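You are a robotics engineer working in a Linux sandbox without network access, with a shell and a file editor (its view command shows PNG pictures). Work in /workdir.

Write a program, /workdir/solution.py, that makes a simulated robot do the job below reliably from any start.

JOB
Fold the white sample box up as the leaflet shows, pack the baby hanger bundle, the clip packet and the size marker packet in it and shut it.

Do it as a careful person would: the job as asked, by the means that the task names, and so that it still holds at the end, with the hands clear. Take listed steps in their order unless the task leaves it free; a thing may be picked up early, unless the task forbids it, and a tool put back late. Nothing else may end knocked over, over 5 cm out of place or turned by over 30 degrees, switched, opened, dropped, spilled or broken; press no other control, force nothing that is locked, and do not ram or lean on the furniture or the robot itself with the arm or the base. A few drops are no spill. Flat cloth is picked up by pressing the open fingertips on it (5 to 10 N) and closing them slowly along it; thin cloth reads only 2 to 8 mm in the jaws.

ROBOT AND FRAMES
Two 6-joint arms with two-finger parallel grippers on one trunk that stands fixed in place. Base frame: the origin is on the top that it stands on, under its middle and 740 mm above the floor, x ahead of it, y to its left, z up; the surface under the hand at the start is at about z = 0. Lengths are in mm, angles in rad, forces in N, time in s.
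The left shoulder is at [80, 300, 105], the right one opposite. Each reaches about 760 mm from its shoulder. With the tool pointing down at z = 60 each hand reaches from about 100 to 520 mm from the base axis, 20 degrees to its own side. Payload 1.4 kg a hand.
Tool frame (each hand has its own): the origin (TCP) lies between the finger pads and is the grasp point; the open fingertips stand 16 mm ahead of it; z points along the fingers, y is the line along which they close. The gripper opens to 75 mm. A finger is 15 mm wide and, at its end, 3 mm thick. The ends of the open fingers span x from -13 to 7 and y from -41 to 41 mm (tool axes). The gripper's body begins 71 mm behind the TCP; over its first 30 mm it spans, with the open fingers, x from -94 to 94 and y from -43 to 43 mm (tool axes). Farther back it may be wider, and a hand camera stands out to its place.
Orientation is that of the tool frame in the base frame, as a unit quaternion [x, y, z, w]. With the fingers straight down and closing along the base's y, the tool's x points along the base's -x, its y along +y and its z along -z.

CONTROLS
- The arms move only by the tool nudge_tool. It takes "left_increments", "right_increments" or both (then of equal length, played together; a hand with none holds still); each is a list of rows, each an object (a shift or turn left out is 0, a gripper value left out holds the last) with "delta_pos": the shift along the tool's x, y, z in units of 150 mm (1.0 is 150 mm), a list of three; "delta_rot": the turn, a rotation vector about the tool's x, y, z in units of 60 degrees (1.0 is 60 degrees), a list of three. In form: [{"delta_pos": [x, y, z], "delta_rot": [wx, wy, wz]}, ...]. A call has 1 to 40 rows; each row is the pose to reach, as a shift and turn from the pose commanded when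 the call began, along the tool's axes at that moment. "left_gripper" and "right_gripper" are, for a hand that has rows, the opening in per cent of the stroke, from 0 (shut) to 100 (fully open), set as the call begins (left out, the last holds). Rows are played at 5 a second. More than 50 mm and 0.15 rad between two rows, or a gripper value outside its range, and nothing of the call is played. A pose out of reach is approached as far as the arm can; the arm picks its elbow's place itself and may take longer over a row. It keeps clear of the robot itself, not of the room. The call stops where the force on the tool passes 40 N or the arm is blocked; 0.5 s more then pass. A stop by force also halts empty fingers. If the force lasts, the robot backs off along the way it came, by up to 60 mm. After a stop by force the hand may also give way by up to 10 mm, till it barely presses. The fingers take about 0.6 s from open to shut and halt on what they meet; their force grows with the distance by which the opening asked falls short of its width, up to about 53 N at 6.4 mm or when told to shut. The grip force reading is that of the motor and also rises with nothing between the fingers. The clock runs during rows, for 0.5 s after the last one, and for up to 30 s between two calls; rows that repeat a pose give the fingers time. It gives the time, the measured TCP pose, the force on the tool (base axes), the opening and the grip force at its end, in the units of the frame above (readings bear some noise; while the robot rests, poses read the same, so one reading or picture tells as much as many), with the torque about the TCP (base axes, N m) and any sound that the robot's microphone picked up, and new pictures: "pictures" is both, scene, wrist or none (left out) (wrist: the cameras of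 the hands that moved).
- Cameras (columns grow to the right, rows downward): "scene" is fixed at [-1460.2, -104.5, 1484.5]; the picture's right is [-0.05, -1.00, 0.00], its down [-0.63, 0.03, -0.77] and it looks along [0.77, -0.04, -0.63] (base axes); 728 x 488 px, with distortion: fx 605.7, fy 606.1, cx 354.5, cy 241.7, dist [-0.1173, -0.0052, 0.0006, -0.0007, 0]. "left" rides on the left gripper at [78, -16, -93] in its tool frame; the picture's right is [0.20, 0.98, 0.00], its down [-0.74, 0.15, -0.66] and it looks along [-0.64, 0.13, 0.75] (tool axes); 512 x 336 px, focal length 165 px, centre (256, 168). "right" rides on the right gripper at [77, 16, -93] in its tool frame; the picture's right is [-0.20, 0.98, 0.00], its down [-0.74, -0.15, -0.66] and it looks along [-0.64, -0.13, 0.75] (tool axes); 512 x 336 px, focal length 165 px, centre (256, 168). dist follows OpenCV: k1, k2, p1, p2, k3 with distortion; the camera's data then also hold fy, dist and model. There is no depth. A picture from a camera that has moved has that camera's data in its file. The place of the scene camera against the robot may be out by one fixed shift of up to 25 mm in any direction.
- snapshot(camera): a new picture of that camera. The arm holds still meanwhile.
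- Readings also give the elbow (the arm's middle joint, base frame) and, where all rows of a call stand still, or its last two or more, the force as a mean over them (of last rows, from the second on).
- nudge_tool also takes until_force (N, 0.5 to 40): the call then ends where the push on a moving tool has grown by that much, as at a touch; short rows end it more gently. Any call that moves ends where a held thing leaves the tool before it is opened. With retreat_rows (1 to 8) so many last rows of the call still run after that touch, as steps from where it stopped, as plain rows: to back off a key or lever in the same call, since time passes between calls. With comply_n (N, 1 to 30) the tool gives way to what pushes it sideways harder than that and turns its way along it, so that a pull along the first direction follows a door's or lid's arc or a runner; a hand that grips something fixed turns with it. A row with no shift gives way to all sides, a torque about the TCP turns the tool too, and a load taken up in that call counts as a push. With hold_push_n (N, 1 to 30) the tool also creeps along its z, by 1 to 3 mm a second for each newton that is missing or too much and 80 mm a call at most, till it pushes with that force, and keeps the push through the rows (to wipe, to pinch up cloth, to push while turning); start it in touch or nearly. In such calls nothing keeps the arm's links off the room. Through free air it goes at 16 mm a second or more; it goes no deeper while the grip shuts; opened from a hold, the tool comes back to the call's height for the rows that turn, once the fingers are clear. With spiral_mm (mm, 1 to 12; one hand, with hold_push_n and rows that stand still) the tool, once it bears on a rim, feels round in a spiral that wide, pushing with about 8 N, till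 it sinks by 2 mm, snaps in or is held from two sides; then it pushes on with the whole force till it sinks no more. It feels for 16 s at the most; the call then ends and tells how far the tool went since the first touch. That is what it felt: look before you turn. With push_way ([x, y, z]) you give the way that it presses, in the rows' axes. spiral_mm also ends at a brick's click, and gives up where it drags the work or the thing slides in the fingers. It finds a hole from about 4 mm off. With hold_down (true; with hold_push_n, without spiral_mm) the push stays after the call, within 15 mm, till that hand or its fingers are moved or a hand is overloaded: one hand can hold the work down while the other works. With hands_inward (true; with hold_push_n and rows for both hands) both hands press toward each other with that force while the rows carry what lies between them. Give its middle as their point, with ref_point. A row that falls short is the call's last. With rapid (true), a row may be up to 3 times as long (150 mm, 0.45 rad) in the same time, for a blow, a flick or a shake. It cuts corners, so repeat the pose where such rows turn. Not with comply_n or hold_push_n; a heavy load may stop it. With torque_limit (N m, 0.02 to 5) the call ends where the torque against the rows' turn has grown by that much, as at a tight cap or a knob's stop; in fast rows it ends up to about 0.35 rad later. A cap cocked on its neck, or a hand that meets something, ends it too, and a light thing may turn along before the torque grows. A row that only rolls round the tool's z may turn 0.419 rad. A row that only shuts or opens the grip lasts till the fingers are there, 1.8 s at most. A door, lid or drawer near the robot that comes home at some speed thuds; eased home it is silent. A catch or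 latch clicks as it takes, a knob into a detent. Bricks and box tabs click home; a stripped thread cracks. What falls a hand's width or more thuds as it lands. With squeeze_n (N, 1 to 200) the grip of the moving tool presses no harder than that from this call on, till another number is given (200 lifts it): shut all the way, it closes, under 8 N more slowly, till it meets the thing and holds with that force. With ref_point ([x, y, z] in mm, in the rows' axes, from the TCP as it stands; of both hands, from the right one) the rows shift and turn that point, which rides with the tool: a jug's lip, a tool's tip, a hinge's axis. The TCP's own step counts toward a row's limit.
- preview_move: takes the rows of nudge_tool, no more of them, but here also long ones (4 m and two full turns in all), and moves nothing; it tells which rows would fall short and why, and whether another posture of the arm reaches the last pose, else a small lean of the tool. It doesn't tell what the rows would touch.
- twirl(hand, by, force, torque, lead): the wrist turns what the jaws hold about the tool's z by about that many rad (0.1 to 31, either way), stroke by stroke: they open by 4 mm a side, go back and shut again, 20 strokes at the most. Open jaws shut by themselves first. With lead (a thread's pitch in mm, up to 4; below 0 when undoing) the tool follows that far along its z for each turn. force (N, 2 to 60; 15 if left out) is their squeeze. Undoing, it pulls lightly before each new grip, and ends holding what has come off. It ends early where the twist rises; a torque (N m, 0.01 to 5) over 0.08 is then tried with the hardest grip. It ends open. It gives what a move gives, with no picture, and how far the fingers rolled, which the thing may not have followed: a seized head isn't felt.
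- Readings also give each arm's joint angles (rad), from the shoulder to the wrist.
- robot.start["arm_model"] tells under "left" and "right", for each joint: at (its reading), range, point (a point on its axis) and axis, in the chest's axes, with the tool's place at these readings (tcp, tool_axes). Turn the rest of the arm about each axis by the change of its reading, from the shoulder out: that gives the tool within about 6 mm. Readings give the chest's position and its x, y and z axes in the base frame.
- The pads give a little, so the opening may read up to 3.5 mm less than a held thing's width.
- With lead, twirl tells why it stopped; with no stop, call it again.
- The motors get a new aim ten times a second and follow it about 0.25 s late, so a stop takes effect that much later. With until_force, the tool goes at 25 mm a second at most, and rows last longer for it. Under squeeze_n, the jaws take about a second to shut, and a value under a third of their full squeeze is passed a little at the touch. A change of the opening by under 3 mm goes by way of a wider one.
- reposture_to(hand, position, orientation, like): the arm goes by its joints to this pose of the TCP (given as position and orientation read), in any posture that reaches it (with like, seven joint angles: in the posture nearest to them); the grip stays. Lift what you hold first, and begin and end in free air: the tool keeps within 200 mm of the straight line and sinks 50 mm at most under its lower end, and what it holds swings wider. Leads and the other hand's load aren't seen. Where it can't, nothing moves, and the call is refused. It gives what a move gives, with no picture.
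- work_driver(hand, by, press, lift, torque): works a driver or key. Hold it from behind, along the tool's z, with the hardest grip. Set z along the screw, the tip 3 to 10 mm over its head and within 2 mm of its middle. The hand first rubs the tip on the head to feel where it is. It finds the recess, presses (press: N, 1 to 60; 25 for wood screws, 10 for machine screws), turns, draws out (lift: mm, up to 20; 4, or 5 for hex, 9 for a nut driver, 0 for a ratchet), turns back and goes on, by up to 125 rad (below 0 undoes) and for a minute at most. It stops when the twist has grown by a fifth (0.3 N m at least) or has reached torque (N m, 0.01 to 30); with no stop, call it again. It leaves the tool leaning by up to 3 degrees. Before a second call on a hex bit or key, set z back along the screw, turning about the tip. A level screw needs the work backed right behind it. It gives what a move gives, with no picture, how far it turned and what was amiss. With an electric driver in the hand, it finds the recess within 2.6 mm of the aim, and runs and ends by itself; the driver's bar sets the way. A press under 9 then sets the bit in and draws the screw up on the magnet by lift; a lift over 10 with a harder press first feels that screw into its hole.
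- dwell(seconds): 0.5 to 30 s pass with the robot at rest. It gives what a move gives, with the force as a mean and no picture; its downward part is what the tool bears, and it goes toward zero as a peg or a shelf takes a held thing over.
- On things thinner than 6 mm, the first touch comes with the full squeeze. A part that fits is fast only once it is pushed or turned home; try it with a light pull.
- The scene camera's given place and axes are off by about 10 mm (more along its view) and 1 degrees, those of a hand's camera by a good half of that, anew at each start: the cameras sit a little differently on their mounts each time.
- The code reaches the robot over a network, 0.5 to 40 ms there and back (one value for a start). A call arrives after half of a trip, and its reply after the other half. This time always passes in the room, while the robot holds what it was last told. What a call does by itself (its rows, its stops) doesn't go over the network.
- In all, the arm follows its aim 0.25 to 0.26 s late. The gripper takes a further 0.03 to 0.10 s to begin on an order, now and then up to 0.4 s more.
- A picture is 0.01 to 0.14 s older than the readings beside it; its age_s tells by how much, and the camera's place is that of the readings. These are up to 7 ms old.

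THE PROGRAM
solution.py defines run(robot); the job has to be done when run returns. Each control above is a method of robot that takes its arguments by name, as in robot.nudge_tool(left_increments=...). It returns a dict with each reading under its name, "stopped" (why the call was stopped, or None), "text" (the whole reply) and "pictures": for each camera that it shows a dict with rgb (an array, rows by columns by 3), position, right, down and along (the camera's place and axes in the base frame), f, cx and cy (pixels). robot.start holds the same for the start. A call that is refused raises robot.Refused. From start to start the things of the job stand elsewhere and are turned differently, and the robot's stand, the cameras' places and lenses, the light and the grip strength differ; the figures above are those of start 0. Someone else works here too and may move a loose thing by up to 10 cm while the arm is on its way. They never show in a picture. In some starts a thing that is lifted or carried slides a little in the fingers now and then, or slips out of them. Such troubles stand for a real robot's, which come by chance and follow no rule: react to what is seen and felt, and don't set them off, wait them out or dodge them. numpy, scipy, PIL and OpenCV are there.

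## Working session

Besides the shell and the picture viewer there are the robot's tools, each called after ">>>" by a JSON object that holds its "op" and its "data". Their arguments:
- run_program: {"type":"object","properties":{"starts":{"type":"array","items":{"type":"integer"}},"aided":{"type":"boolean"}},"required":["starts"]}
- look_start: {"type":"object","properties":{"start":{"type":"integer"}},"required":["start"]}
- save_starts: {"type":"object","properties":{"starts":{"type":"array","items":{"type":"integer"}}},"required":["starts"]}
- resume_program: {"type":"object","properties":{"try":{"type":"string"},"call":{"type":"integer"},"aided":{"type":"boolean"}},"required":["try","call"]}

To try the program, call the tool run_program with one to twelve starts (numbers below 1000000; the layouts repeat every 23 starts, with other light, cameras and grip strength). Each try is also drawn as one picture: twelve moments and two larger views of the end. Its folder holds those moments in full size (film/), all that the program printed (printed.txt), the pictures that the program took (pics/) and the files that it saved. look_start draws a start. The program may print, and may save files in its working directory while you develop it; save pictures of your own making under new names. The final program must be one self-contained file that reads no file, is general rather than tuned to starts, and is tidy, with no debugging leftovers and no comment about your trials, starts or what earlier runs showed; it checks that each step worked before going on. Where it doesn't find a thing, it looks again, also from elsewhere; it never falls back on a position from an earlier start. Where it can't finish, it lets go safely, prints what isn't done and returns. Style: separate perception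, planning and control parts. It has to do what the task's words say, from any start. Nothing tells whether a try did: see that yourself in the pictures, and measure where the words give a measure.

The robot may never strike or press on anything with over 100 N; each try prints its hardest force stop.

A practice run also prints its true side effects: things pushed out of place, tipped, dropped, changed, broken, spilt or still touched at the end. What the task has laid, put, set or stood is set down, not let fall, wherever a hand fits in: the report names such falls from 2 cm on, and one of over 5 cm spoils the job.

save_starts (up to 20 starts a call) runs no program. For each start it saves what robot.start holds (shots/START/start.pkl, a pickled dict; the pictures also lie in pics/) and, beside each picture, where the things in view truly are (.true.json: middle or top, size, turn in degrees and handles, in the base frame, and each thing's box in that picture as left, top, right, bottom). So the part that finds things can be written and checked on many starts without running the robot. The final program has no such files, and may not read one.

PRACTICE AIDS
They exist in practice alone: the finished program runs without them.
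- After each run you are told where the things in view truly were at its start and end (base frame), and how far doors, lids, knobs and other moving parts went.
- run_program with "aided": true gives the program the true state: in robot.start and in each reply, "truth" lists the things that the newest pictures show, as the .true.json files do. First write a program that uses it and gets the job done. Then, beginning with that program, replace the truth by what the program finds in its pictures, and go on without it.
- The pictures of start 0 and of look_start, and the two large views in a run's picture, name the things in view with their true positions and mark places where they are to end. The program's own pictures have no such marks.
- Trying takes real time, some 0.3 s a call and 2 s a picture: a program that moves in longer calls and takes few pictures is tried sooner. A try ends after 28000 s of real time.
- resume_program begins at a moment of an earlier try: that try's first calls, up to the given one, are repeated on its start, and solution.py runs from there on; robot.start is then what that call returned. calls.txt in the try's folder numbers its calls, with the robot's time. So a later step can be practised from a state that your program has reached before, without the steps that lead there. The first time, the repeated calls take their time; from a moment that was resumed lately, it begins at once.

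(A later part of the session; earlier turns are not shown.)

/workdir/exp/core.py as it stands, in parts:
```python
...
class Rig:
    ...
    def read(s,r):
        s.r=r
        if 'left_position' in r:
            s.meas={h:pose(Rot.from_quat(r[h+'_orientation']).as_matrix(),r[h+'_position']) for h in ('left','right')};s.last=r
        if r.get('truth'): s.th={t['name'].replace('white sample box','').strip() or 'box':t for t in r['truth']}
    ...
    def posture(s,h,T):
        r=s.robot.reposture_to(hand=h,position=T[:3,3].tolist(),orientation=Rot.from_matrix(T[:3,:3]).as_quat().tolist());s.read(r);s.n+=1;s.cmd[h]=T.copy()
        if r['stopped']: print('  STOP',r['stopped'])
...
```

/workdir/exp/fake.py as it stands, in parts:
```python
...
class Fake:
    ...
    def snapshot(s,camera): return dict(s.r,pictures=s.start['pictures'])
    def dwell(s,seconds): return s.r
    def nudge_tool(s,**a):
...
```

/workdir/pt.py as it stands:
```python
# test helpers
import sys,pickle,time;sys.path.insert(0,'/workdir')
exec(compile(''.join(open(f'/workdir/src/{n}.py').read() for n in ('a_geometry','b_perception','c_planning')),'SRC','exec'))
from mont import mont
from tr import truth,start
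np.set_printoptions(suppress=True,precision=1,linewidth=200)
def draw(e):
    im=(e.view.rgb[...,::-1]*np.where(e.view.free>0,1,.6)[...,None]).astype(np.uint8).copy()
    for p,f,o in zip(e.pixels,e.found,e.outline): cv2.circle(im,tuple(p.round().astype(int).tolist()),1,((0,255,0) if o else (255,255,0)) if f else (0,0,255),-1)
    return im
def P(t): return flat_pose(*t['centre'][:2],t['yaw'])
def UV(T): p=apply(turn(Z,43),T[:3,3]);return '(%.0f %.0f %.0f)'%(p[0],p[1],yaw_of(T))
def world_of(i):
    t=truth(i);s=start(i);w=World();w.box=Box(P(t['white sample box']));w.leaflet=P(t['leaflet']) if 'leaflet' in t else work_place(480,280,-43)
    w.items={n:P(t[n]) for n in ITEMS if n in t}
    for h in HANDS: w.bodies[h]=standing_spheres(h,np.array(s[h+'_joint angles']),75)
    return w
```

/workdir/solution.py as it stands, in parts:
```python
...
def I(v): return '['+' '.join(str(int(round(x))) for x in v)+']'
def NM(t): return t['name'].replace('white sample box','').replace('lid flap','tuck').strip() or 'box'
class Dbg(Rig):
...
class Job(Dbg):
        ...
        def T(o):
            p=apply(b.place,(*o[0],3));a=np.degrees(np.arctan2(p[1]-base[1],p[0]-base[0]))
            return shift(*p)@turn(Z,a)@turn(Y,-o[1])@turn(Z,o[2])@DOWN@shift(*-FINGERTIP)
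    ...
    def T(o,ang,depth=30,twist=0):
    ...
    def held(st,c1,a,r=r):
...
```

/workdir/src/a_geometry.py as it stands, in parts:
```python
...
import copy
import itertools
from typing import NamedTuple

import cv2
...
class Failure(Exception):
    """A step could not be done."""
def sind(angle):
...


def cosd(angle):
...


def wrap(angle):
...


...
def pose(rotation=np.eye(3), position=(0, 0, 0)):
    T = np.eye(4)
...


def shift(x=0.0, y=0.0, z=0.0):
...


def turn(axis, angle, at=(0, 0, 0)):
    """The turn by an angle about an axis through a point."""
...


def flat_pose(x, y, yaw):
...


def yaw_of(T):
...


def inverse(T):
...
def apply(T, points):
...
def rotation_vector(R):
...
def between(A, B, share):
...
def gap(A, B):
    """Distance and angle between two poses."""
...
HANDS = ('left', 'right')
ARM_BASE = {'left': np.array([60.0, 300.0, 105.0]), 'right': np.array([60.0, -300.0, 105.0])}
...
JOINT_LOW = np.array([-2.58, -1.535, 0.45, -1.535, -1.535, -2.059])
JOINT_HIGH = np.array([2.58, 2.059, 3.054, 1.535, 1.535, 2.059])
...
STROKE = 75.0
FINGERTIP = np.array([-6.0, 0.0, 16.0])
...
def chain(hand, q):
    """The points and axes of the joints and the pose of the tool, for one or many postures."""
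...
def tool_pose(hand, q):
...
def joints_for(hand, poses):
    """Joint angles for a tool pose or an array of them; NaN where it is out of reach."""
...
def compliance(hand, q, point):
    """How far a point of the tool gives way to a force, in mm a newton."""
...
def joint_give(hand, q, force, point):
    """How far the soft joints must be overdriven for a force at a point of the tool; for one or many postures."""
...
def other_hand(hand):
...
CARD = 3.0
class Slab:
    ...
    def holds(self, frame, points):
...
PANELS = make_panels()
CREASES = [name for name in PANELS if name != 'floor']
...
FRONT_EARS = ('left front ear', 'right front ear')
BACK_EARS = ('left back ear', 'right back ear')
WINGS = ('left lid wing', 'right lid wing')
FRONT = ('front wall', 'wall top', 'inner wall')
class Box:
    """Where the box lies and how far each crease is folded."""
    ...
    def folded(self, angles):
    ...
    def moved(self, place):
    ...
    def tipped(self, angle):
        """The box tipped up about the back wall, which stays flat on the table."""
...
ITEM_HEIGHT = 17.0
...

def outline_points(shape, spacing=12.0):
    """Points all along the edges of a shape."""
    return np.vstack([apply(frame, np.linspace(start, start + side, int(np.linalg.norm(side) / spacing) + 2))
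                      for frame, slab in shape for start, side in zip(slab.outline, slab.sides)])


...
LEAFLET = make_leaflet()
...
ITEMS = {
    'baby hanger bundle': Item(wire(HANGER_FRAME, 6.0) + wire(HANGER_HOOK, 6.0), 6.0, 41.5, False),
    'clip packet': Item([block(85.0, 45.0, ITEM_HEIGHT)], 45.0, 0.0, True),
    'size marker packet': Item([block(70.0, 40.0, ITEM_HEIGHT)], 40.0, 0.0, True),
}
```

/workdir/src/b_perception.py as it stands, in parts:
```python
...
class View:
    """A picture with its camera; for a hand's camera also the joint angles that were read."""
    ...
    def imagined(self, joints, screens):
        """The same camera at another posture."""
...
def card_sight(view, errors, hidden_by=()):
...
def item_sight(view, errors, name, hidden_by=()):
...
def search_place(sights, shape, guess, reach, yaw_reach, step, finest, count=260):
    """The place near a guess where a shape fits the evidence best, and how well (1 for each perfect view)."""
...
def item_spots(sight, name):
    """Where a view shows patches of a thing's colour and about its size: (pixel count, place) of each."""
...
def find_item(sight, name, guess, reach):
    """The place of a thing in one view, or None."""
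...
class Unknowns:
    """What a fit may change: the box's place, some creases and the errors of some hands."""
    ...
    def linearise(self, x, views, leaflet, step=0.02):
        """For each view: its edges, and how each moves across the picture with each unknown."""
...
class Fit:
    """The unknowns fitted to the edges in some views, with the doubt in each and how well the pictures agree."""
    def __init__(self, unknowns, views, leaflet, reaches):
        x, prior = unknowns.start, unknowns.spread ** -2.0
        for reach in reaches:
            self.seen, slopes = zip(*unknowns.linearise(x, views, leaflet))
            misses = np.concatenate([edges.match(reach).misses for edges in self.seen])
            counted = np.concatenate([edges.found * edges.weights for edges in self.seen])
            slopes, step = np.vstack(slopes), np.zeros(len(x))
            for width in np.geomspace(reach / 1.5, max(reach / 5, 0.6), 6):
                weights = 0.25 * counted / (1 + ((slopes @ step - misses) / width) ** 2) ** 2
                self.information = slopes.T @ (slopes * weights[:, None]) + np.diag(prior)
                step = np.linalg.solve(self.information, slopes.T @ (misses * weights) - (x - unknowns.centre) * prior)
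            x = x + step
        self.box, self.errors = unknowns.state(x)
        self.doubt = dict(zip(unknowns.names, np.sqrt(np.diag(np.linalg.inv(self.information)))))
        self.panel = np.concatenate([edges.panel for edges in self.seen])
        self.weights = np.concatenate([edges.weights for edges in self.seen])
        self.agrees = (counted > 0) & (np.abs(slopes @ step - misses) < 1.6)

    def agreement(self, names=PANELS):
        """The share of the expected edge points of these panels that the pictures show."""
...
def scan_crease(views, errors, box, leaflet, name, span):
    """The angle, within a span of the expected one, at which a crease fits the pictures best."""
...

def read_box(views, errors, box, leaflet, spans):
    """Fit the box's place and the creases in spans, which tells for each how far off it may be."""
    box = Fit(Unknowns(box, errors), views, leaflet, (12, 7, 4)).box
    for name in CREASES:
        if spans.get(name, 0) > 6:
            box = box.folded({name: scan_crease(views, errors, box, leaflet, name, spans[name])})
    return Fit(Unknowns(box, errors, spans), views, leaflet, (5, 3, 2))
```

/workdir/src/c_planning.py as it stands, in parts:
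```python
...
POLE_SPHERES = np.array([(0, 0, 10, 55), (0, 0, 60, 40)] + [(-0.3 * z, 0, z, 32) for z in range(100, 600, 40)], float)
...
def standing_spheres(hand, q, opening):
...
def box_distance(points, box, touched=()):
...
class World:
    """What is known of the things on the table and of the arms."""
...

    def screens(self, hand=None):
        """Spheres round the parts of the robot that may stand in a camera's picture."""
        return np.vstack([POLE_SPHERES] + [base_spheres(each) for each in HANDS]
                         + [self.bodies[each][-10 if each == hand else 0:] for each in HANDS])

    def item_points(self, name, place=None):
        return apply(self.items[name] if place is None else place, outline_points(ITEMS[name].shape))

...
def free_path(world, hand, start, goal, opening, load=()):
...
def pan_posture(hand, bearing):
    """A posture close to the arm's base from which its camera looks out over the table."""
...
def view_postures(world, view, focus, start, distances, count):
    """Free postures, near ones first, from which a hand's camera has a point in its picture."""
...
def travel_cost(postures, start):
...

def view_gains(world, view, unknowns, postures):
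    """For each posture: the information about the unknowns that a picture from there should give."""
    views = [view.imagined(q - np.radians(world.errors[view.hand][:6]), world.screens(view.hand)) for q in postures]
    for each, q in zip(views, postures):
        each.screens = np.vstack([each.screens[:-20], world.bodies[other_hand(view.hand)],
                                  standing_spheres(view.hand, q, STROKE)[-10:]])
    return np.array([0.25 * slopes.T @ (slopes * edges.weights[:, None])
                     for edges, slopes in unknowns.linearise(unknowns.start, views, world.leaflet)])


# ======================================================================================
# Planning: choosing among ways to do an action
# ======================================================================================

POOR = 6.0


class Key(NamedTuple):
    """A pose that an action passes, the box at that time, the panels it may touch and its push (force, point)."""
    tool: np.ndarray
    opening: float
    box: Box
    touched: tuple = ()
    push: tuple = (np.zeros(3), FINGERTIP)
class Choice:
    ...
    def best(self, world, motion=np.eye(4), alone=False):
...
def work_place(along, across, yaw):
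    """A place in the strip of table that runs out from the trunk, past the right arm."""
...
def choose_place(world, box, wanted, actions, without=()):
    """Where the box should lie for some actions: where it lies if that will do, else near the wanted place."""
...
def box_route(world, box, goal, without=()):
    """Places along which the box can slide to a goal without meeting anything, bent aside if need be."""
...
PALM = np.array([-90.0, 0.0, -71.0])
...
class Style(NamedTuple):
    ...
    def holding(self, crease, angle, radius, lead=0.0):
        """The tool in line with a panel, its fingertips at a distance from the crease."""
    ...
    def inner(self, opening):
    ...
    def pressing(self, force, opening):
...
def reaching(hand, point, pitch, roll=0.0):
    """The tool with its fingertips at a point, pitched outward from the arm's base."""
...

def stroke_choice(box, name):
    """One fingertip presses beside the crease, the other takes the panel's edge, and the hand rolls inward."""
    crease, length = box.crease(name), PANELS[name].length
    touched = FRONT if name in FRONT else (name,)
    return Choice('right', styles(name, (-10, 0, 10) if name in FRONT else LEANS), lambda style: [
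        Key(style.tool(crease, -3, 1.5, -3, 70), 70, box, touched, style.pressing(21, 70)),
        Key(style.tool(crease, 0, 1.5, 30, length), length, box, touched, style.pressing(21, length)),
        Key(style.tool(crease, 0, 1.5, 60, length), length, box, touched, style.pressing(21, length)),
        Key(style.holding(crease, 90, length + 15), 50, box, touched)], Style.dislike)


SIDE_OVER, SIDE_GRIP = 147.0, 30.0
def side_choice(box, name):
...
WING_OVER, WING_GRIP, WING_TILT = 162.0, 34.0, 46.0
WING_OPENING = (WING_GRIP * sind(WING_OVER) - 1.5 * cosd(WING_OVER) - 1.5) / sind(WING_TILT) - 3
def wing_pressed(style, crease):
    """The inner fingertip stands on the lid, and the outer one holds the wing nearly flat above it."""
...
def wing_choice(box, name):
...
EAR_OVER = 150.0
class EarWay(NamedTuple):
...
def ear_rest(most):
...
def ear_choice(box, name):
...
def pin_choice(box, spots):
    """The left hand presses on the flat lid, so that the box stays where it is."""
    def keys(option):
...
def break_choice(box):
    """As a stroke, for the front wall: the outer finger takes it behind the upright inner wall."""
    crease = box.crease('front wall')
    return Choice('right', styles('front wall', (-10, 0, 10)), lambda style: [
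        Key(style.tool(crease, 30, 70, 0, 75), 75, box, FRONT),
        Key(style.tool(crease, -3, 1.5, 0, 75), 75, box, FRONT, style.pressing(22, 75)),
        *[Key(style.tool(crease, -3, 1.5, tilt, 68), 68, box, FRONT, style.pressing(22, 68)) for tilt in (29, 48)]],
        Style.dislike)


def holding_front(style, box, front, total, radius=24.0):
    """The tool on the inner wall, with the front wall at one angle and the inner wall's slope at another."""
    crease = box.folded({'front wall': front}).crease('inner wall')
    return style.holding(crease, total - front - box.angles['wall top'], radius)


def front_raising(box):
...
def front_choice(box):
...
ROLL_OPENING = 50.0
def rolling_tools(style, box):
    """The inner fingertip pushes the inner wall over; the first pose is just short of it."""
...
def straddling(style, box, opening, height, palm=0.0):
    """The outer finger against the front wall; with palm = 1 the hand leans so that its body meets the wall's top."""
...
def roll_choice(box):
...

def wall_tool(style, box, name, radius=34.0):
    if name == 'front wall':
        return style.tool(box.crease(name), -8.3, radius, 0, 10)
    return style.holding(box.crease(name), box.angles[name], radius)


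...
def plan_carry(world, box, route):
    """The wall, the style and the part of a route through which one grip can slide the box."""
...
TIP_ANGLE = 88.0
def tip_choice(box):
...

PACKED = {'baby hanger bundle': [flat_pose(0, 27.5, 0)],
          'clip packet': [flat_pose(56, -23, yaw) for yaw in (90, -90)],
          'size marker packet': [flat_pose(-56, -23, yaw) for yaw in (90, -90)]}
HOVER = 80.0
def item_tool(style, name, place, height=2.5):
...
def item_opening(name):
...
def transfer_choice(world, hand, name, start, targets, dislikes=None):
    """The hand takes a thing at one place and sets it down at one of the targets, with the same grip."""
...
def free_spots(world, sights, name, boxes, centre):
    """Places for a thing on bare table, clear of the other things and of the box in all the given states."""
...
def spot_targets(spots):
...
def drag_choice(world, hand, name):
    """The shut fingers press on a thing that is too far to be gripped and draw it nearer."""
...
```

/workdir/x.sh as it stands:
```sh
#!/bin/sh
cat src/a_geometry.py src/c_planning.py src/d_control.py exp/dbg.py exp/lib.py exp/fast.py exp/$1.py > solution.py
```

```bash
cd /workdir && cat > src/d_control.py <<'EOF'


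# ======================================================================================
# Control
# ======================================================================================

FRICTION_BAND = np.radians([0.35, 0.9, 0.95, 0.85, 0.75, 0.75])
ROW_SHIFT, ROW_TURN, ROWS_A_SECOND, ROWS_A_CALL = 45.0, 8.0, 5, 40
FULL_SQUEEZE = 200


class Rig:
    """The link to the robot: it sends rows, and keeps the readings of both arms."""

    def __init__(self, robot, world):
        self.robot, self.world, self.clicks = robot, world, 0
        self.arms = {hand: Arm(self, hand) for hand in HANDS}
        self.take(robot.dwell(seconds=0.5))
        self.restart()

    def take(self, reply):
        for hand, arm in self.arms.items():
            arm.update(reply)
            self.world.bodies[hand] = standing_spheres(hand, arm.joints, arm.opening)
        self.clicks += sum(line.count('click') for line in reply['text'].splitlines() if 'heard' in line)
        return reply

    def restart(self):
        for arm in self.arms.values():
            arm.lead = np.zeros(6)
            arm.restart()

    def wait(self, seconds):
        self.take(self.robot.dwell(seconds=seconds))

    def view(self, camera):
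        picture = self.robot.snapshot(camera=camera)['pictures'][camera]
        if camera not in HANDS:
            return View(picture, self.world.screens())
        arm = self.arms[camera]
        return View(picture, self.world.screens(camera), camera, arm.read, arm.opening)

    def send(self, rows, **options):
        """Play commanded poses, a list for each hand that moves. A stop or a row that falls short is a Failure."""
        count = max(map(len, rows.values()))
        rows = {hand: poses + poses[-1:] * (count - len(poses)) for hand, poses in rows.items()}
        for first in range(0, count, ROWS_A_CALL):
            for hand, poses in rows.items():
                steps = inverse(self.arms[hand].command) @ np.array(poses[first:first + ROWS_A_CALL])
                turns = np.degrees(rotation_vector(steps[:, :3, :3])) / 60
                options[f'{hand}_increments'] = [{'delta_pos': (step[:3, 3] / 150).tolist(), 'delta_rot': turned.tolist()}
                                                 for step, turned in zip(steps, turns)]
            try:
                reply = self.take(self.robot.nudge_tool(**options))
            except self.robot.Refused as refusal:
                raise Failure(f'a move was refused: {refusal}')
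            if reply['stopped']:
                self.restart()
                raise Failure(f'a move was stopped: {reply["stopped"]}')
            for hand, poses in rows.items():
                self.arms[hand].command = poses[:first + ROWS_A_CALL][-1]
            for distance, angle in re.findall(r'short by ([\d.]+) mm and ([\d.]+) rad', reply['text']):
                if float(distance) > 4 or float(angle) > 0.07:
                    raise Failure('a move fell short')


class Arm:
    """One arm, commanded in true poses: joint offsets, friction and give are made up for."""

    def __init__(self, rig, hand):
        self.rig, self.hand = rig, hand
        self.read = self.opening = self.force = self.moment = None
        self.goal = self.lead = self.give = self.command = None

    def update(self, reply):
        hand = self.hand
        rotation = Rotation.from_quat(reply[f'{hand}_orientation']).as_matrix()
        self.read = joints_for(hand, pose(rotation, reply[f'{hand}_position']))
        if np.isnan(self.read).any():
            self.read = np.delete(reply[f'{hand}_joint angles'], 2)
        self.opening = reply[f'{hand}_grip_width']
        self.force, self.moment = np.array(reply[f'{hand}_ft_force']), np.array(reply[f'{hand}_moment'])

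    def restart(self):
        """Take it that the arm stands where it was commanded, but for its friction."""
        self.goal, self.give = self.read.copy(), np.zeros(6)
        self.command = tool_pose(self.hand, self.read + self.lead)

    @property
    def offsets(self):
        return np.radians(self.rig.world.errors[self.hand][:6])

    @property
    def joints(self):
        return self.read + self.offsets

    @property
    def tool(self):
        return tool_pose(self.hand, self.joints)

    @property
    def aim(self):
        return tool_pose(self.hand, self.goal + self.offsets)

    def line(self, poses, speed=120.0, spin=35.0):
        """Joint angles, one set a row, along straight lines through the poses."""
        rows, last = [], self.aim
        for target in np.reshape(poses, (-1, 4, 4)):
            distance, angle = gap(last, target)
            count = max(1, int(np.ceil(ROWS_A_SECOND * max(distance / speed, angle / spin) - 1e-6)))
            rows += [between(last, target, (k + 1) / count) for k in range(count)]
            last = target
        path = joints_for(self.hand, rows)
        if np.isnan(path).any():
            raise Failure(f'the {self.hand} hand cannot reach where it is needed')
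        return path

    def commands(self, path, push=None):
        """Commanded poses for a joint path; push is a force and the point of the tool that is to exert it."""
        rows, give = [], self.give
        for k, q in enumerate(path):
            share = min(1.0, (k + 1) / min(3, len(path)))
            self.give = give * (1 - share) + (0 if push is None else share * joint_give(self.hand, q, *push))
            self.lead = np.clip(self.lead + 3 * (q - self.offsets - self.goal), -FRICTION_BAND, FRICTION_BAND)
            self.goal = q - self.offsets
            target = tool_pose(self.hand, np.clip(self.goal + self.lead + self.give, JOINT_LOW, JOINT_HIGH))
            last = rows[-1] if rows else self.command
            distance, angle = gap(last, target)
            count = int(max(distance / ROW_SHIFT, angle / ROW_TURN)) + 1
            rows += [between(last, target, (i + 1) / count) for i in range(count)]
        return rows

    def play(self, path, opening=None, squeeze=FULL_SQUEEZE, push=None, hold=0):
        """Run along a joint path and stand for hold more rows; the jaws move as it begins."""
        rows, options = self.commands(path, push), {}
        if opening is not None:
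            options = {f'{self.hand}_gripper': float(np.clip(100 * opening / STROKE, 0, 100)), 'squeeze_n': squeeze}
        self.rig.send({self.hand: rows + rows[-1:] * hold}, **options)

    def move(self, poses, speed=120.0, spin=35.0, **options):
        self.play(self.line(poses, speed, spin), **options)

    def stay(self, **options):
        self.play([self.goal + self.offsets], **options)

    def travel(self, goal, opening=None, load=()):
        """Go through free air to a pose or a posture."""
        goal = joints_for(self.hand, goal) if goal.ndim == 2 else goal
        if np.isnan(goal).any():
            raise Failure(f'the {self.hand} hand cannot reach where it is needed')
        if np.degrees(np.abs(self.read - self.goal).max()) > 2.5 and not self.give.any():
            self.restart()
        widest = max(self.opening, opening or 0)
        self.play(free_path(self.rig.world, self.hand, self.goal + self.offsets, goal, widest, load), opening, hold=1)

    def lacking(self, target, point, ways):
        """The added force, along some ways, that should bring a point of the tool to where a pose has it."""
        ways, miss = np.array(ways), apply(target, point) - apply(self.tool, point)
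        return ways.T @ np.linalg.solve(ways @ compliance(self.hand, self.joints, point) @ ways.T, ways @ miss)

    def follow(self, target, force, limit, point=FINGERTIP, ways=(X, Y, Z), **options):
        """Move to a pose against a load. Gives the force that would have made the point of the tool arrive."""
        self.move(target, push=(force, point), **options)
        force = force + self.lacking(target, point, ways)
        return force * min(1.0, limit / max(np.linalg.norm(force), 1e-6))
EOF
python3 - <<'EOF'
import re
p='/workdir/src/a_geometry.py';s=open(p).read()
s=s.replace("import itertools\n","import itertools\nimport re\n");open(p,'w').write(s)
import pickle
L=pickle.load(open('/workdir/runs/012_start12/log.pkl','rb'))
for l in L: print(l['tag'],list(l['pics']) if l['pics'] else None,end='; ')
print(L[1]['meas'], L[1]['pics'][list(L[1]['pics'])[0]].keys())
EOF
cat runs/012_start12/pics/001_right.json | head -30; grep -n "short by" -r runs/031_start12/ | head -3 | cut -c1-300
```

```text
survey ['right']; survey ['right']; survey ['right']; survey ['right']; survey ['right']; survey ['right']; survey ['right']; survey ['right']; survey ['right']; survey ['right']; survey ['right']; survey ['right']; survey ['right']; survey ['right']; survey ['right']; survey ['right']; survey ['right']; survey ['right']; survey ['right']; survey ['right']; survey ['right']; survey ['right']; survey ['right']; survey ['right']; survey ['right']; survey ['right']; None ['right']; {'left': array([[-9.99918006e-01, -1.00472264e-02, -7.93938867e-03,
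         3.98300000e+02],
       [-9.95123376e-03,  9.99878009e-01, -1.20390730e-02,
         2.93600000e+02],
       [ 8.05937943e-03, -1.19590792e-02, -9.99896008e-01,
         1.12400000e+02],
       [ 0.00000000e+00,  0.00000000e+00,  0.00000000e+00,
         1.00000000e+00]]), 'right': array([[-9.19831089e-01,  3.33626054e-01,  2.06408392e-01,
         3.02500000e+02],
       [ 3.47884707e-01,  9.36844253e-01,  3.60427039e-02,
        -4.30400000e+02],
       [-1.81347731e-01,  1.04959522e-01, -9.77801871e-01,
         8.74000000e+01],
       [ 0.00000000e+00,  0.00000000e+00,  0.00000000e+00,
         1.00000000e+00]])} dict_keys(['position', 'right', 'down', 'along', 'f', 'cx', 'cy', 'age_s', 'rgb'])
{"position": [260.2, -238.7, 101.3], "right": [0.8641, 0.3157, -0.3918], "down": [0.4771, -0.2668, 0.8374], "along": [0.1598, -0.9106, -0.3811], "f": 164.8, "cx": 256.0, "cy": 168.0, "age_s": 0.028}runs/031_start12/printed.txt:56:  SHORT row 1 (row 1: the arm can't take that pose from this posture; short by 0.0 mm and 0.052 rad)
```

```bash
cd /workdir && python3 - <<'EOF'
p='src/d_control.py';s=open(p).read()
s=s.replace("""        if np.isnan(self.read).any():
            self.read = np.delete(reply[f'{hand}_joint angles'], 2)
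""","");open(p,'w').write(s)
p='pt.py';s=open(p).read()
s=s.replace("standing_spheres(h,np.array(s[h+'_joint angles']),75)","standing_spheres(h,joints_for(h,pose(Rotation.from_quat(s[h+'_orientation']).as_matrix(),s[h+'_position'])),75)");open(p,'w').write(s)

p='src/c_planning.py';s=open(p).read()
old=s[s.index("def view_gains("):s.index("# ======================================================================================\n# Planning: choosing among")]
new='''def view_gains(world, view, unknowns, postures):
    """For each posture: the information about the unknowns that a picture from there should give."""
    offsets = np.radians(world.errors[view.hand][:6])
    views = [view.imagined(q - offsets, world.screens(view.hand, standing_spheres(view.hand, q, STROKE))) for q in postures]
    return np.array([0.25 * slopes.T @ (slopes * edges.weights[:, None])
                     for edges, slopes in unknowns.linearise(unknowns.start, views, world.leaflet)])


def best_view(information, gains, measures, costs):
    """The view that leaves the least doubt in some measures (rows of factors of the unknowns), for its cost."""
    doubts = np.einsum('ij,njk,ik->n', measures, np.linalg.inv(information + gains), measures)
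    return np.argmin(np.log(doubts) + costs)


def tip_measures(hand, postures, size):
    """How the place of the fingertips at some postures depends on unknowns that end with this hand's errors."""
    points, axes, tools = chain(hand, postures)
    levers = np.radians(np.cross(axes, (tools @ np.r_[FINGERTIP, 1])[:, None, :3] - points))
    rows = np.swapaxes(levers, 1, 2).reshape(-1, 6)
    return np.pad(rows, ((0, 0), (size - 12, 6)))


'''
s=s.replace(old,new)
old=s[s.index("    def screens(self"):s.index("    def item_points(")]
new='''    def screens(self, hand=None, body=None):
        """Spheres round the parts of the robot that may stand in a picture; a hand's camera knows its own gripper."""
        bodies = self.bodies | ({hand: (self.bodies[hand] if body is None else body)[-10:]} if hand else {})
        return np.vstack([POLE_SPHERES, *map(base_spheres, HANDS), *bodies.values()])

'''
s=s.replace(old,new)
s=s.replace("""PACKED = {'baby hanger bundle': [flat_pose(0, 27.5, 0)],
          'clip packet': [flat_pose(56, -23, yaw) for yaw in (90, -90)],
          'size marker packet': [flat_pose(-56, -23, yaw) for yaw in (90, -90)]}""","""PACKED = {'baby hanger bundle': [flat_pose(0, 21, 0)],
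          'clip packet': [flat_pose(56, -27, yaw) for yaw in (90, -90)],
          'size marker packet': [flat_pose(-56, -27, yaw) for yaw in (90, -90)]}""")
open(p,'w').write(s)
EOF
cat > src/e_looking.py <<'EOF'


# ======================================================================================
# Looking: from where, and what follows from it
# ======================================================================================

PAN_BEARINGS = {'right': (-75, -35, 10), 'left': (-70, -30, 10)}
CALIBRATION_VIEWS = {'right': (10, (130, 330)), 'left': (7, (200, 520))}


class Eyes:
    """Takes pictures from chosen places and keeps the world up to date."""

    def __init__(self, rig):
        self.rig, self.world, self.arms = rig, rig.world, rig.arms
        self.surveyed = []

    def pan(self, hand, spread=0):
        """Views all round from near the arm's base, starting with the nearest."""
        arm, views = self.arms[hand], []
        bearings = np.array(PAN_BEARINGS[hand]) + spread
        for bearing in bearings[::1 if np.degrees(arm.joints[0]) < bearings.mean() else -1]:
            arm.travel(pan_posture(hand, bearing), STROKE)
            views.append(self.rig.view(hand))
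        return views

    def survey(self):
        """Find the blank and the leaflet, and learn from the blank's outline how far each arm's readings are off."""
        world, views = self.world, [self.rig.view('right')]
        for spread in (0, -18, 12):
            views += self.pan('right', spread)
            fit = find_blank(views, world.errors, work_place(480, -80, 0))
            if fit.agreement() > 0.5:
                break
        else:
            raise Failure('the flat box is not to be seen')
        world.box, world.errors = fit.box, fit.errors
        views += self.pan('left') + [self.rig.view('scene')]
        self.surveyed = views
        for hand in ('right', 'left'):
            world.leaflet = find_leaflet(views, world.errors, world.box, work_place(470, 285, -43))
            views += self.calibrate(hand, [view for view in views if view.hand == hand])
            self.arms[hand].travel(pan_posture(hand, PAN_BEARINGS[hand][0 if hand == 'right' else -1]))

    def calibrate(self, hand, known):
        world, arm, views = self.world, self.arms[hand], list(known)
        count, distances = CALIBRATION_VIEWS[hand]
        postures = view_postures(world, views[0], apply(world.box.place, (0, 60, 0)), arm.joints, distances, 90)
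        unknowns = Unknowns(world.box, world.errors, hands=[hand], place_spread=30.0 if hand == 'right' else 0.5)
        gains = view_gains(world, views[0], unknowns, postures)
        measures = tip_measures(hand, postures, len(unknowns.start))
        for left in range(count, -1, -1):
            unknowns = Unknowns(world.box, world.errors, hands=[hand], place_spread=unknowns.spread[0])
            fit = Fit(unknowns, views, world.leaflet, (16, 9, 4) if left else (4, 3, 2, 2))
            world.box, world.errors = fit.box, fit.errors
            if left:
                arm.travel(postures[best_view(fit.information, gains, measures, 0.08 * travel_cost(postures, arm.joints))])
                views.append(self.rig.view(hand))
        if fit.agreement() < 0.5:
            raise Failure(f'the pictures of the {hand} hand do not agree on where the box is')
        return views[len(known):]

    def read(self, views, spans):
        """Fit the box to some views; where they do not show it as expected, search round that place."""
        world = self.world
        fit = read_box(views, world.errors, world.box, world.leaflet, spans)
        if fit.agreement() < 0.6:
            sights = [card_sight(view, world.errors, placed_shape(world.leaflet, LEAFLET)) for view in views]
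            place = search_place(sights, world.box.shape(), world.box.place, 130, 35, 14, 3)[0]
            other = read_box(views, world.errors, world.box.moved(place), world.leaflet, spans)
            return max(fit, other, key=Fit.agreement)
        return fit

    def look(self, spans=None, hand='right'):
        """Measure the box's place and the creases in spans, from as many places as that takes."""
        world, arm, spans = self.world, self.arms[hand], spans or {}
        views = [self.rig.view(hand)]
        for more in range(4, -1, -1):
            fit = self.read(views, spans)
            wanted = {'x': 0.6, 'y': 0.6, 'yaw': 0.3} | {name: 2.0 for name in spans}
            sure = all(fit.doubt[name] < most for name, most in wanted.items())
            if not more or (sure and fit.agreement() > 0.6 and (len(views) > 1 or not spans)):
                break
            box = fit.box if fit.agreement() > 0.4 else world.box
            unknowns = Unknowns(box, world.errors, fit.creases)
            focus = np.mean([box.crease(name)[:3, 3] for name in spans] + [box.place[:3, 3]], 0)
            postures = view_postures(world, views[0], focus, arm.joints, (140, 300), 24 + more)
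            measures = np.diag([1 / wanted.get(name, 1e3) for name in unknowns.names])
            costs = 0.5 * travel_cost(postures, arm.joints)
            costs += sum(np.exp(-(travel_cost(postures, view.joints + arm.offsets) / 0.3) ** 2) for view in views)
            arm.travel(postures[best_view(fit.information, view_gains(world, views[0], unknowns, postures), measures, costs)])
            views.append(self.rig.view(hand))
        if fit.agreement() < 0.4:
            raise Failure('the box is not to be seen')
        world.box = fit.box

    def glance(self, hand):
        """Make sure, just before touching the box, that it still lies where it was seen."""
        world = self.world
        fit = self.read([self.rig.view(hand)], {})
        distance, angle = gap(fit.box.place, world.box.place)
        if fit.weights.sum() > 40 and (fit.agreement() < 0.35 or distance > 10 or angle > 4):
            raise Failure('the box is not where it was')

    def spot(self, name, views, hidden_by=()):
        """Note where some views show a thing. Tells whether any does."""
        sights = [item_sight(view, self.world.errors, name, hidden_by) for view in views]
        spots = [(size * (1 if sight.view.hand else 0.3), index, place)
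                 for index, sight in enumerate(sights) for size, place in item_spots(sight, name)]
        for _, index, guess in sorted(spots, key=lambda spot: -spot[0])[:4]:
            place = find_item(sights[index], name, guess, 30)
            if place is not None:
                self.world.items[name] = place
                return True
        return False

    def search(self, name):
        """Look all round for a thing."""
        self.world.items.pop(name, None)
        for spread in (0, 20, -20):
            for hand in HANDS:
                if self.spot(name, self.pan(hand, spread)):
                    return
            if self.spot(name, [self.rig.view('scene')]):
                return
        raise Failure(f'the {name} is not to be seen')

    def check(self, hand, name):
        """Measure a thing's place from just above where it was seen."""
        world, view = self.world, self.rig.view(hand)
        sight = item_sight(view, world.errors, name, placed_shape(world.box.place, world.box.shape()[1:]))
        place = find_item(sight, name, world.items[name], 25)
        if place is not None:
            world.items[name] = place
        elif not self.spot(name, [view]):
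            self.search(name)
EOF
python3 - <<'EOF'
p='/workdir/src/b_perception.py';s=open(p).read()
old=s[s.index("def read_box("):]
new='''def read_box(views, errors, box, leaflet, spans):
    """Fit the box's place and its folded creases; spans tells for some creases how far off they may be."""
    box = Fit(Unknowns(box, errors), views, leaflet, (12, 7, 4)).box
    for name in CREASES:
        if name in spans:
            box = box.folded({name: scan_crease(views, errors, box, leaflet, name, spans[name])})
    creases = [name for name in CREASES if name in spans or box.angles[name]]
    return Fit(Unknowns(box, errors, creases), views, leaflet, (5, 3, 2))


def find_blank(views, errors, guess):
    """Search widely for the flat box, either way round, and fit it with the errors of the hand that saw it."""
    sights, shape = [card_sight(view, errors) for view in views], Box(np.eye(4)).shape()
    places = [search_place(sights, shape, guess @ turn(Z, yaw), 300, 90, 25, 4)[0] for yaw in (45, 225)]
    return max((Fit(Unknowns(Box(place), errors, hands=[views[0].hand]), views, None, (18, 12, 8, 5, 3))
                for place in places), key=Fit.agreement)


def find_leaflet(views, errors, box, guess):
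    sights = [card_sight(view, errors, placed_shape(box.place, box.shape())) for view in views if view.hand]
    return search_place(sights, LEAFLET, guess, 170, 30, 22, 3)[0]
'''
s=s.replace(old,new)
s=s.replace("""        self.box, self.errors = unknowns.state(x)
        self.doubt""","""        self.creases, (self.box, self.errors) = unknowns.creases, unknowns.state(x)
        self.doubt""")
open(p,'w').write(s)
p='/workdir/src/a_geometry.py';s=open(p).read()
s=s.replace('''def outline_points(''','''def placed_shape(place, shape):
    return [(place @ frame, slab) for frame, slab in shape]


def outline_points(''')
open(p,'w').write(s)
EOF
cat > src/f_skills.py <<'EOF'


# ======================================================================================
# Control: what the hands do to the box and the things
# ======================================================================================

class Hands:
    """Single actions. Each ends with the hand clear of the box, and notes what it expects to have done."""

    def __init__(self, rig, eyes):
        self.rig, self.eyes, self.world = rig, eyes, rig.world
        self.left, self.right = rig.arms['left'], rig.arms['right']

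    def choose(self, choice):
        cost, option = choice.best(self.world)
        if cost >= 1000:
            raise Failure(f'the {choice.hand} hand cannot reach where it is needed')
        return option

    def approach(self, tool, opening):
        self.right.travel(tool, opening)
        self.eyes.glance('right')

    def expect(self, angles):
        self.world.box = self.world.box.folded(angles)

    def pinch(self, most=8.0, squeeze=FULL_SQUEEZE):
        """Shut the right hand on card."""
        self.right.stay(opening=0, squeeze=squeeze, hold=3 if squeeze == FULL_SQUEEZE else 5)
        if self.right.opening > most:
            raise Failure('the jaws did not shut on the card')

    def back_off(self, arm):
        """Let go of whatever a hand holds or presses on, and draw it back."""
        if arm.tool[2, 3] < 110 or arm.give.any():
            arm.stay(opening=min(STROKE, arm.opening + 22), hold=2)
            arm.move(shift(z=25) @ arm.aim @ shift(z=-45), speed=70)

    def rest(self, arm):
        if arm.give.any() or arm.tool[2, 3] < 40:
            arm.move(shift(z=35) @ arm.aim)
        arm.travel(pan_posture(arm.hand, 0 if arm.hand == 'left' else -75), STROKE)

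    def pin(self, spots, force):
        """The left hand presses on the flat lid and stays there."""
        arm, box = self.left, self.world.box
        if not arm.give.any():
            if arm.tool[2, 3] < 40:
                arm.move(shift(z=35) @ arm.aim)
            spot, pitch = self.choose(pin_choice(box, spots))
            tool = reaching('left', apply(box.place, (*spot, CARD)), pitch)
            arm.travel(shift(z=30) @ tool, 0)
            arm.move(tool, speed=50)
            arm.stay(push=(-force * Z, FINGERTIP), hold=1)

    def stroke(self, name, top):
        """Lift a lying panel: one fingertip presses by the crease, the other takes the edge, and the hand rolls."""
        arm, box = self.right, unrolled(self.world.box, name)
        style, crease, now = self.choose(stroke_choice(box, name)), box.crease(name), box.angles[name]
        length, flat = PANELS[name].length, now < 6
        span, tilt = length * cosd(now), -2.7 if flat else 0.0
        opening = min(STROKE, span + (12 if flat else 20))

        def tool(angle, width, y=-3.0, z=1.5):
            return style.tool(crease, y, z, angle, width)

        self.approach(shift(z=22 + length * sind(now)) @ tool(tilt, opening), opening)
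        arm.move(tool(tilt, opening), speed=50)
        last = 0.0
        for _ in range(6):
            # On flat card both fingertips must bear, or the outer one misses the edge.
            arm.move(tool(tilt, opening), push=style.pressing(21, opening), hold=1)
            force, moment = crease[:3, :3].T @ arm.force, 1000 * crease[:3, :3].T @ arm.moment
            balance = (moment[0] - FINGERTIP[2] * force[1]) / max(force[2], 5.0) / (opening / 2 + 1.5)
            if not flat or -0.7 < balance < 0.55 or last * balance < 0:
                break
            tilt, last = tilt + 0.7 * np.sign(balance), balance
        push = style.pressing(21, span)
        arm.move(tool(tilt, span + (2 if now < 15 else -8)), opening=0, squeeze=17, push=push, hold=4)
        if now < 15:
            tilt = 20
            arm.move([tool(angle, span + 2) for angle in (2, 8, tilt)], spin=25, push=push)
        while tilt < top and arm.opening > 12:
            tilt = min(top, tilt + 20)
            arm.move(tool(tilt, arm.opening + 2, -1), spin=25, push=push)
        if arm.opening > 12:
            self.rig.wait(2)
        else:
            tilt = -12
            arm.move(tool(tilt, 3), push=(-6 * Z, FINGERTIP))
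        opening = min(STROKE, arm.opening + 24)
        arm.move(tool(tilt, opening, -3, 5), opening=opening, hold=1)
        arm.move([tool(0.7 * tilt, opening, -5, 25), tool(0, opening, -8, length + 20)])
        self.world.box = box.folded({name: 32 if now < 15 else max(now + 5, 55)})

    def take_panel(self, style, name, radius):
        """Grip a raised panel with the fingers in line with it. Gives the angle at which it is then held."""
        box, length = self.world.box, PANELS[name].length
        now, crease = box.angles[name], box.crease(name)
        angle = max(now, min(now + 22, 72))
        self.approach(style.holding(crease, angle, length + 24), 34 + 2 * length * sind(angle - now) / 1.5)
        self.right.move(style.holding(crease, angle, radius), speed=60)
        self.pinch()
        return angle

    def leave_panel(self, style, name, angle):
        self.expect({name: angle})
        self.right.stay(opening=24, hold=1)
        self.right.move(style.holding(self.world.box.crease(name), angle, PANELS[name].length + 28))

    def bend_side(self, name):
        """Fold a raised side far over, so that it stands upright when it has sprung back."""
        arm, crease = self.right, self.world.box.crease(name)
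        style = self.choose(side_choice(self.world.box, name))
        first = self.take_panel(style, name, SIDE_GRIP)
        arm.move([style.holding(crease, first + share * (SIDE_OVER - first), SIDE_GRIP, 4 * share)
                  for share in np.linspace(0.2, 1, 5)], push=(-3 * Z, FINGERTIP), hold=1)
        self.rig.wait(8)
        arm.move([style.holding(crease, angle, SIDE_GRIP) for angle in np.linspace(SIDE_OVER, 86, 4)[1:]])
        self.leave_panel(style, name, 86)

    def bend_wing(self, name):
        arm, crease = self.right, self.world.box.crease(name)
        style = self.choose(wing_choice(self.world.box, name))
        first = self.take_panel(style, name, WING_GRIP)
        arm.move([style.holding(crease, angle, WING_GRIP) for angle in np.linspace(first, 90 + WING_TILT, 5)[1:]],
                 spin=25, push=(-3 * Z, FINGERTIP))
        arm.move(wing_pressed(style, crease), opening=WING_OPENING, speed=25, push=(-9 * Z, FINGERTIP), hold=3)
        self.rig.wait(6)
        arm.move([style.holding(crease, angle, WING_GRIP) for angle in (135, 115, 95)])
        self.leave_panel(style, name, 91)

    def bend_ear(self, name):
        arm, box = self.right, self.world.box
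        way, now = self.choose(ear_choice(box, name)), box.angles[name]
        first, final = now + way.askew, way.end == EAR_OVER
        self.approach(way.tool(box, name, now, -14, way.askew), 40 + way.askew)
        arm.move(way.tool(box, name, now, 30, way.askew), speed=60)
        arm.move(way.tool(box, name, first), opening=0, hold=3)
        arm.move([way.tool(box, name, angle) for angle in np.linspace(first, way.end + 2, 8)[1:]], hold=1)
        if final:
            self.rig.wait(4)
        rest = max(ear_rest(way.end), first)
        arm.move([way.tool(box, name, angle) for angle in np.linspace(way.end, rest, 4)[1:]])
        arm.stay(opening=20, hold=1)
        arm.move(way.tool(box, name, rest, -16))
        self.expect({name: rest})

    def break_front(self):
        """Bend the front wall's crease for the first time, as in a stroke."""
        arm, box = self.right, self.world.box
        style, crease, inward = self.choose(break_choice(box)), box.crease('front wall'), box.place[:3, 1]
        self.approach(style.tool(crease, 30, 72, 0, STROKE), STROKE)
        arm.move([style.tool(crease, y, z, 0, STROKE) for y, z in ((28, 25), (5, 10))], 60, push=(1.5 * inward, FINGERTIP))
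        arm.move(style.tool(crease, -7, 1.5, 0, STROKE), speed=40, push=(2 * inward, FINGERTIP))
        arm.stay(push=style.pressing(22, STROKE))
        push = style.pressing(22, 63)
        arm.move(style.tool(crease, -3, 1.5, 0, 63), opening=0, squeeze=16, push=push, hold=6)
        for tilt in (19, 34, 48):
            arm.move(style.tool(crease, -3, 1.5, tilt, arm.opening + 2), spin=25, push=push)
        self.rig.wait(6)
        arm.move(style.tool(crease, -3, 1.5, 22, arm.opening + 2), push=style.pressing(8, 63))
        arm.stay(opening=STROKE, hold=2)
        arm.move([style.tool(crease, 5, 12, 10, STROKE), style.tool(crease, 22, 95, 5, STROKE)])
        self.expect({'front wall': 20})

    def raise_front(self):
        """Stand the front wall up against the ears by its inner wall."""
        arm, box = self.right, self.world.box
        style, steps, force = self.choose(front_choice(box)), front_raising(box), np.zeros(3)
        self.approach(holding_front(style, box, *steps[0], 66), 60)
        arm.move(holding_front(style, box, *steps[0]), speed=60)
        self.pinch()
        for step in steps[1:]:
            force = arm.follow(holding_front(style, box, *step), force, 6, speed=50, spin=25)
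        arm.stay(push=(force, FINGERTIP))
        self.rig.wait(6)
        arm.move([holding_front(style, box, 68, 126), holding_front(style, box, 48, 112)], speed=50)
        arm.stay(opening=24, hold=1)
        arm.move(holding_front(style, box, 48, 112, 72))
        self.expect({'front wall': 47, 'wall top': 8, 'inner wall': 56})

    def roll_inner_wall(self):
        """Push the inner wall over the ears, squeeze the double wall and press on it till the tabs click home."""
        arm, box = self.right, self.world.box
        style, crease, force = self.choose(roll_choice(box)), box.crease('front wall'), np.zeros(3)
        first, *tools = rolling_tools(style, box)
        self.approach(first, ROLL_OPENING)
        for tool in tools:
            force = arm.follow(tool, force, 14, style.inner(ROLL_OPENING), speed=50, hold=1)
        for width, height, tilt in ((31, 48, -4), (26, 41, -3), (21, 35, -2), (16, 30, -1), (10, 27, 0)):
            force = arm.follow(style.tool(crease, 1.5 - width, height, tilt, width), force, 16, style.inner(width),
                               speed=25, opening=width if width > 10 else 0, hold=2)
        clicks = self.rig.clicks
        for _ in range(3):
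            arm.stay(opening=24, hold=1)
            arm.move([straddling(style, box, 24, 25, 0.2), straddling(style, box, 24, 27, 1)], speed=60)
            arm.move(straddling(style, box, 10, 25, 1), opening=0, squeeze=10, hold=8)
            arm.move(straddling(style, box, 10, 18, 1), hold=1)
            for push in (18, 26, 32):
                arm.stay(push=(-push * Z, PALM), hold=4)
            self.rig.wait(4)
            arm.stay(opening=10.2, squeeze=10, push=(-32 * Z, PALM), hold=6)
            arm.move(shift(z=9) @ arm.aim, hold=1)
            if self.rig.clicks >= clicks + 2:
                break
        arm.stay(opening=40, hold=2)
        arm.move(shift(z=65) @ arm.aim)
        latched = {name: 89.5 for name in FRONT + FRONT_EARS + SIDES}
        self.expect(latched if self.rig.clicks > clicks else {'front wall': 55, 'wall top': 25, 'inner wall': 75})

    def take_wall(self, style, name):
        box = self.world.box
        self.approach(wall_tool(style, box, name, 84), 36 + max(0.0, 72 - box.angles[name]))
        self.right.move(wall_tool(style, box, name), speed=60)
        self.pinch(*((16, 25) if name == 'front wall' else ()))

    def leave_wall(self, style, name):
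        self.right.stay(opening=28, hold=1)
        self.right.move(wall_tool(style, self.world.box, name, 86))

    def slide(self, goal):
        """Slide the box by one of its sides toward a place, as far as one grip will take it."""
        box = self.world.box
        name, style, route = plan_carry(self.world, box, box_route(self.world, box, goal))
        self.take_wall(style, name)
        self.right.move([wall_tool(style, box.moved(place), name) for place in route], speed=70, spin=20, hold=1)
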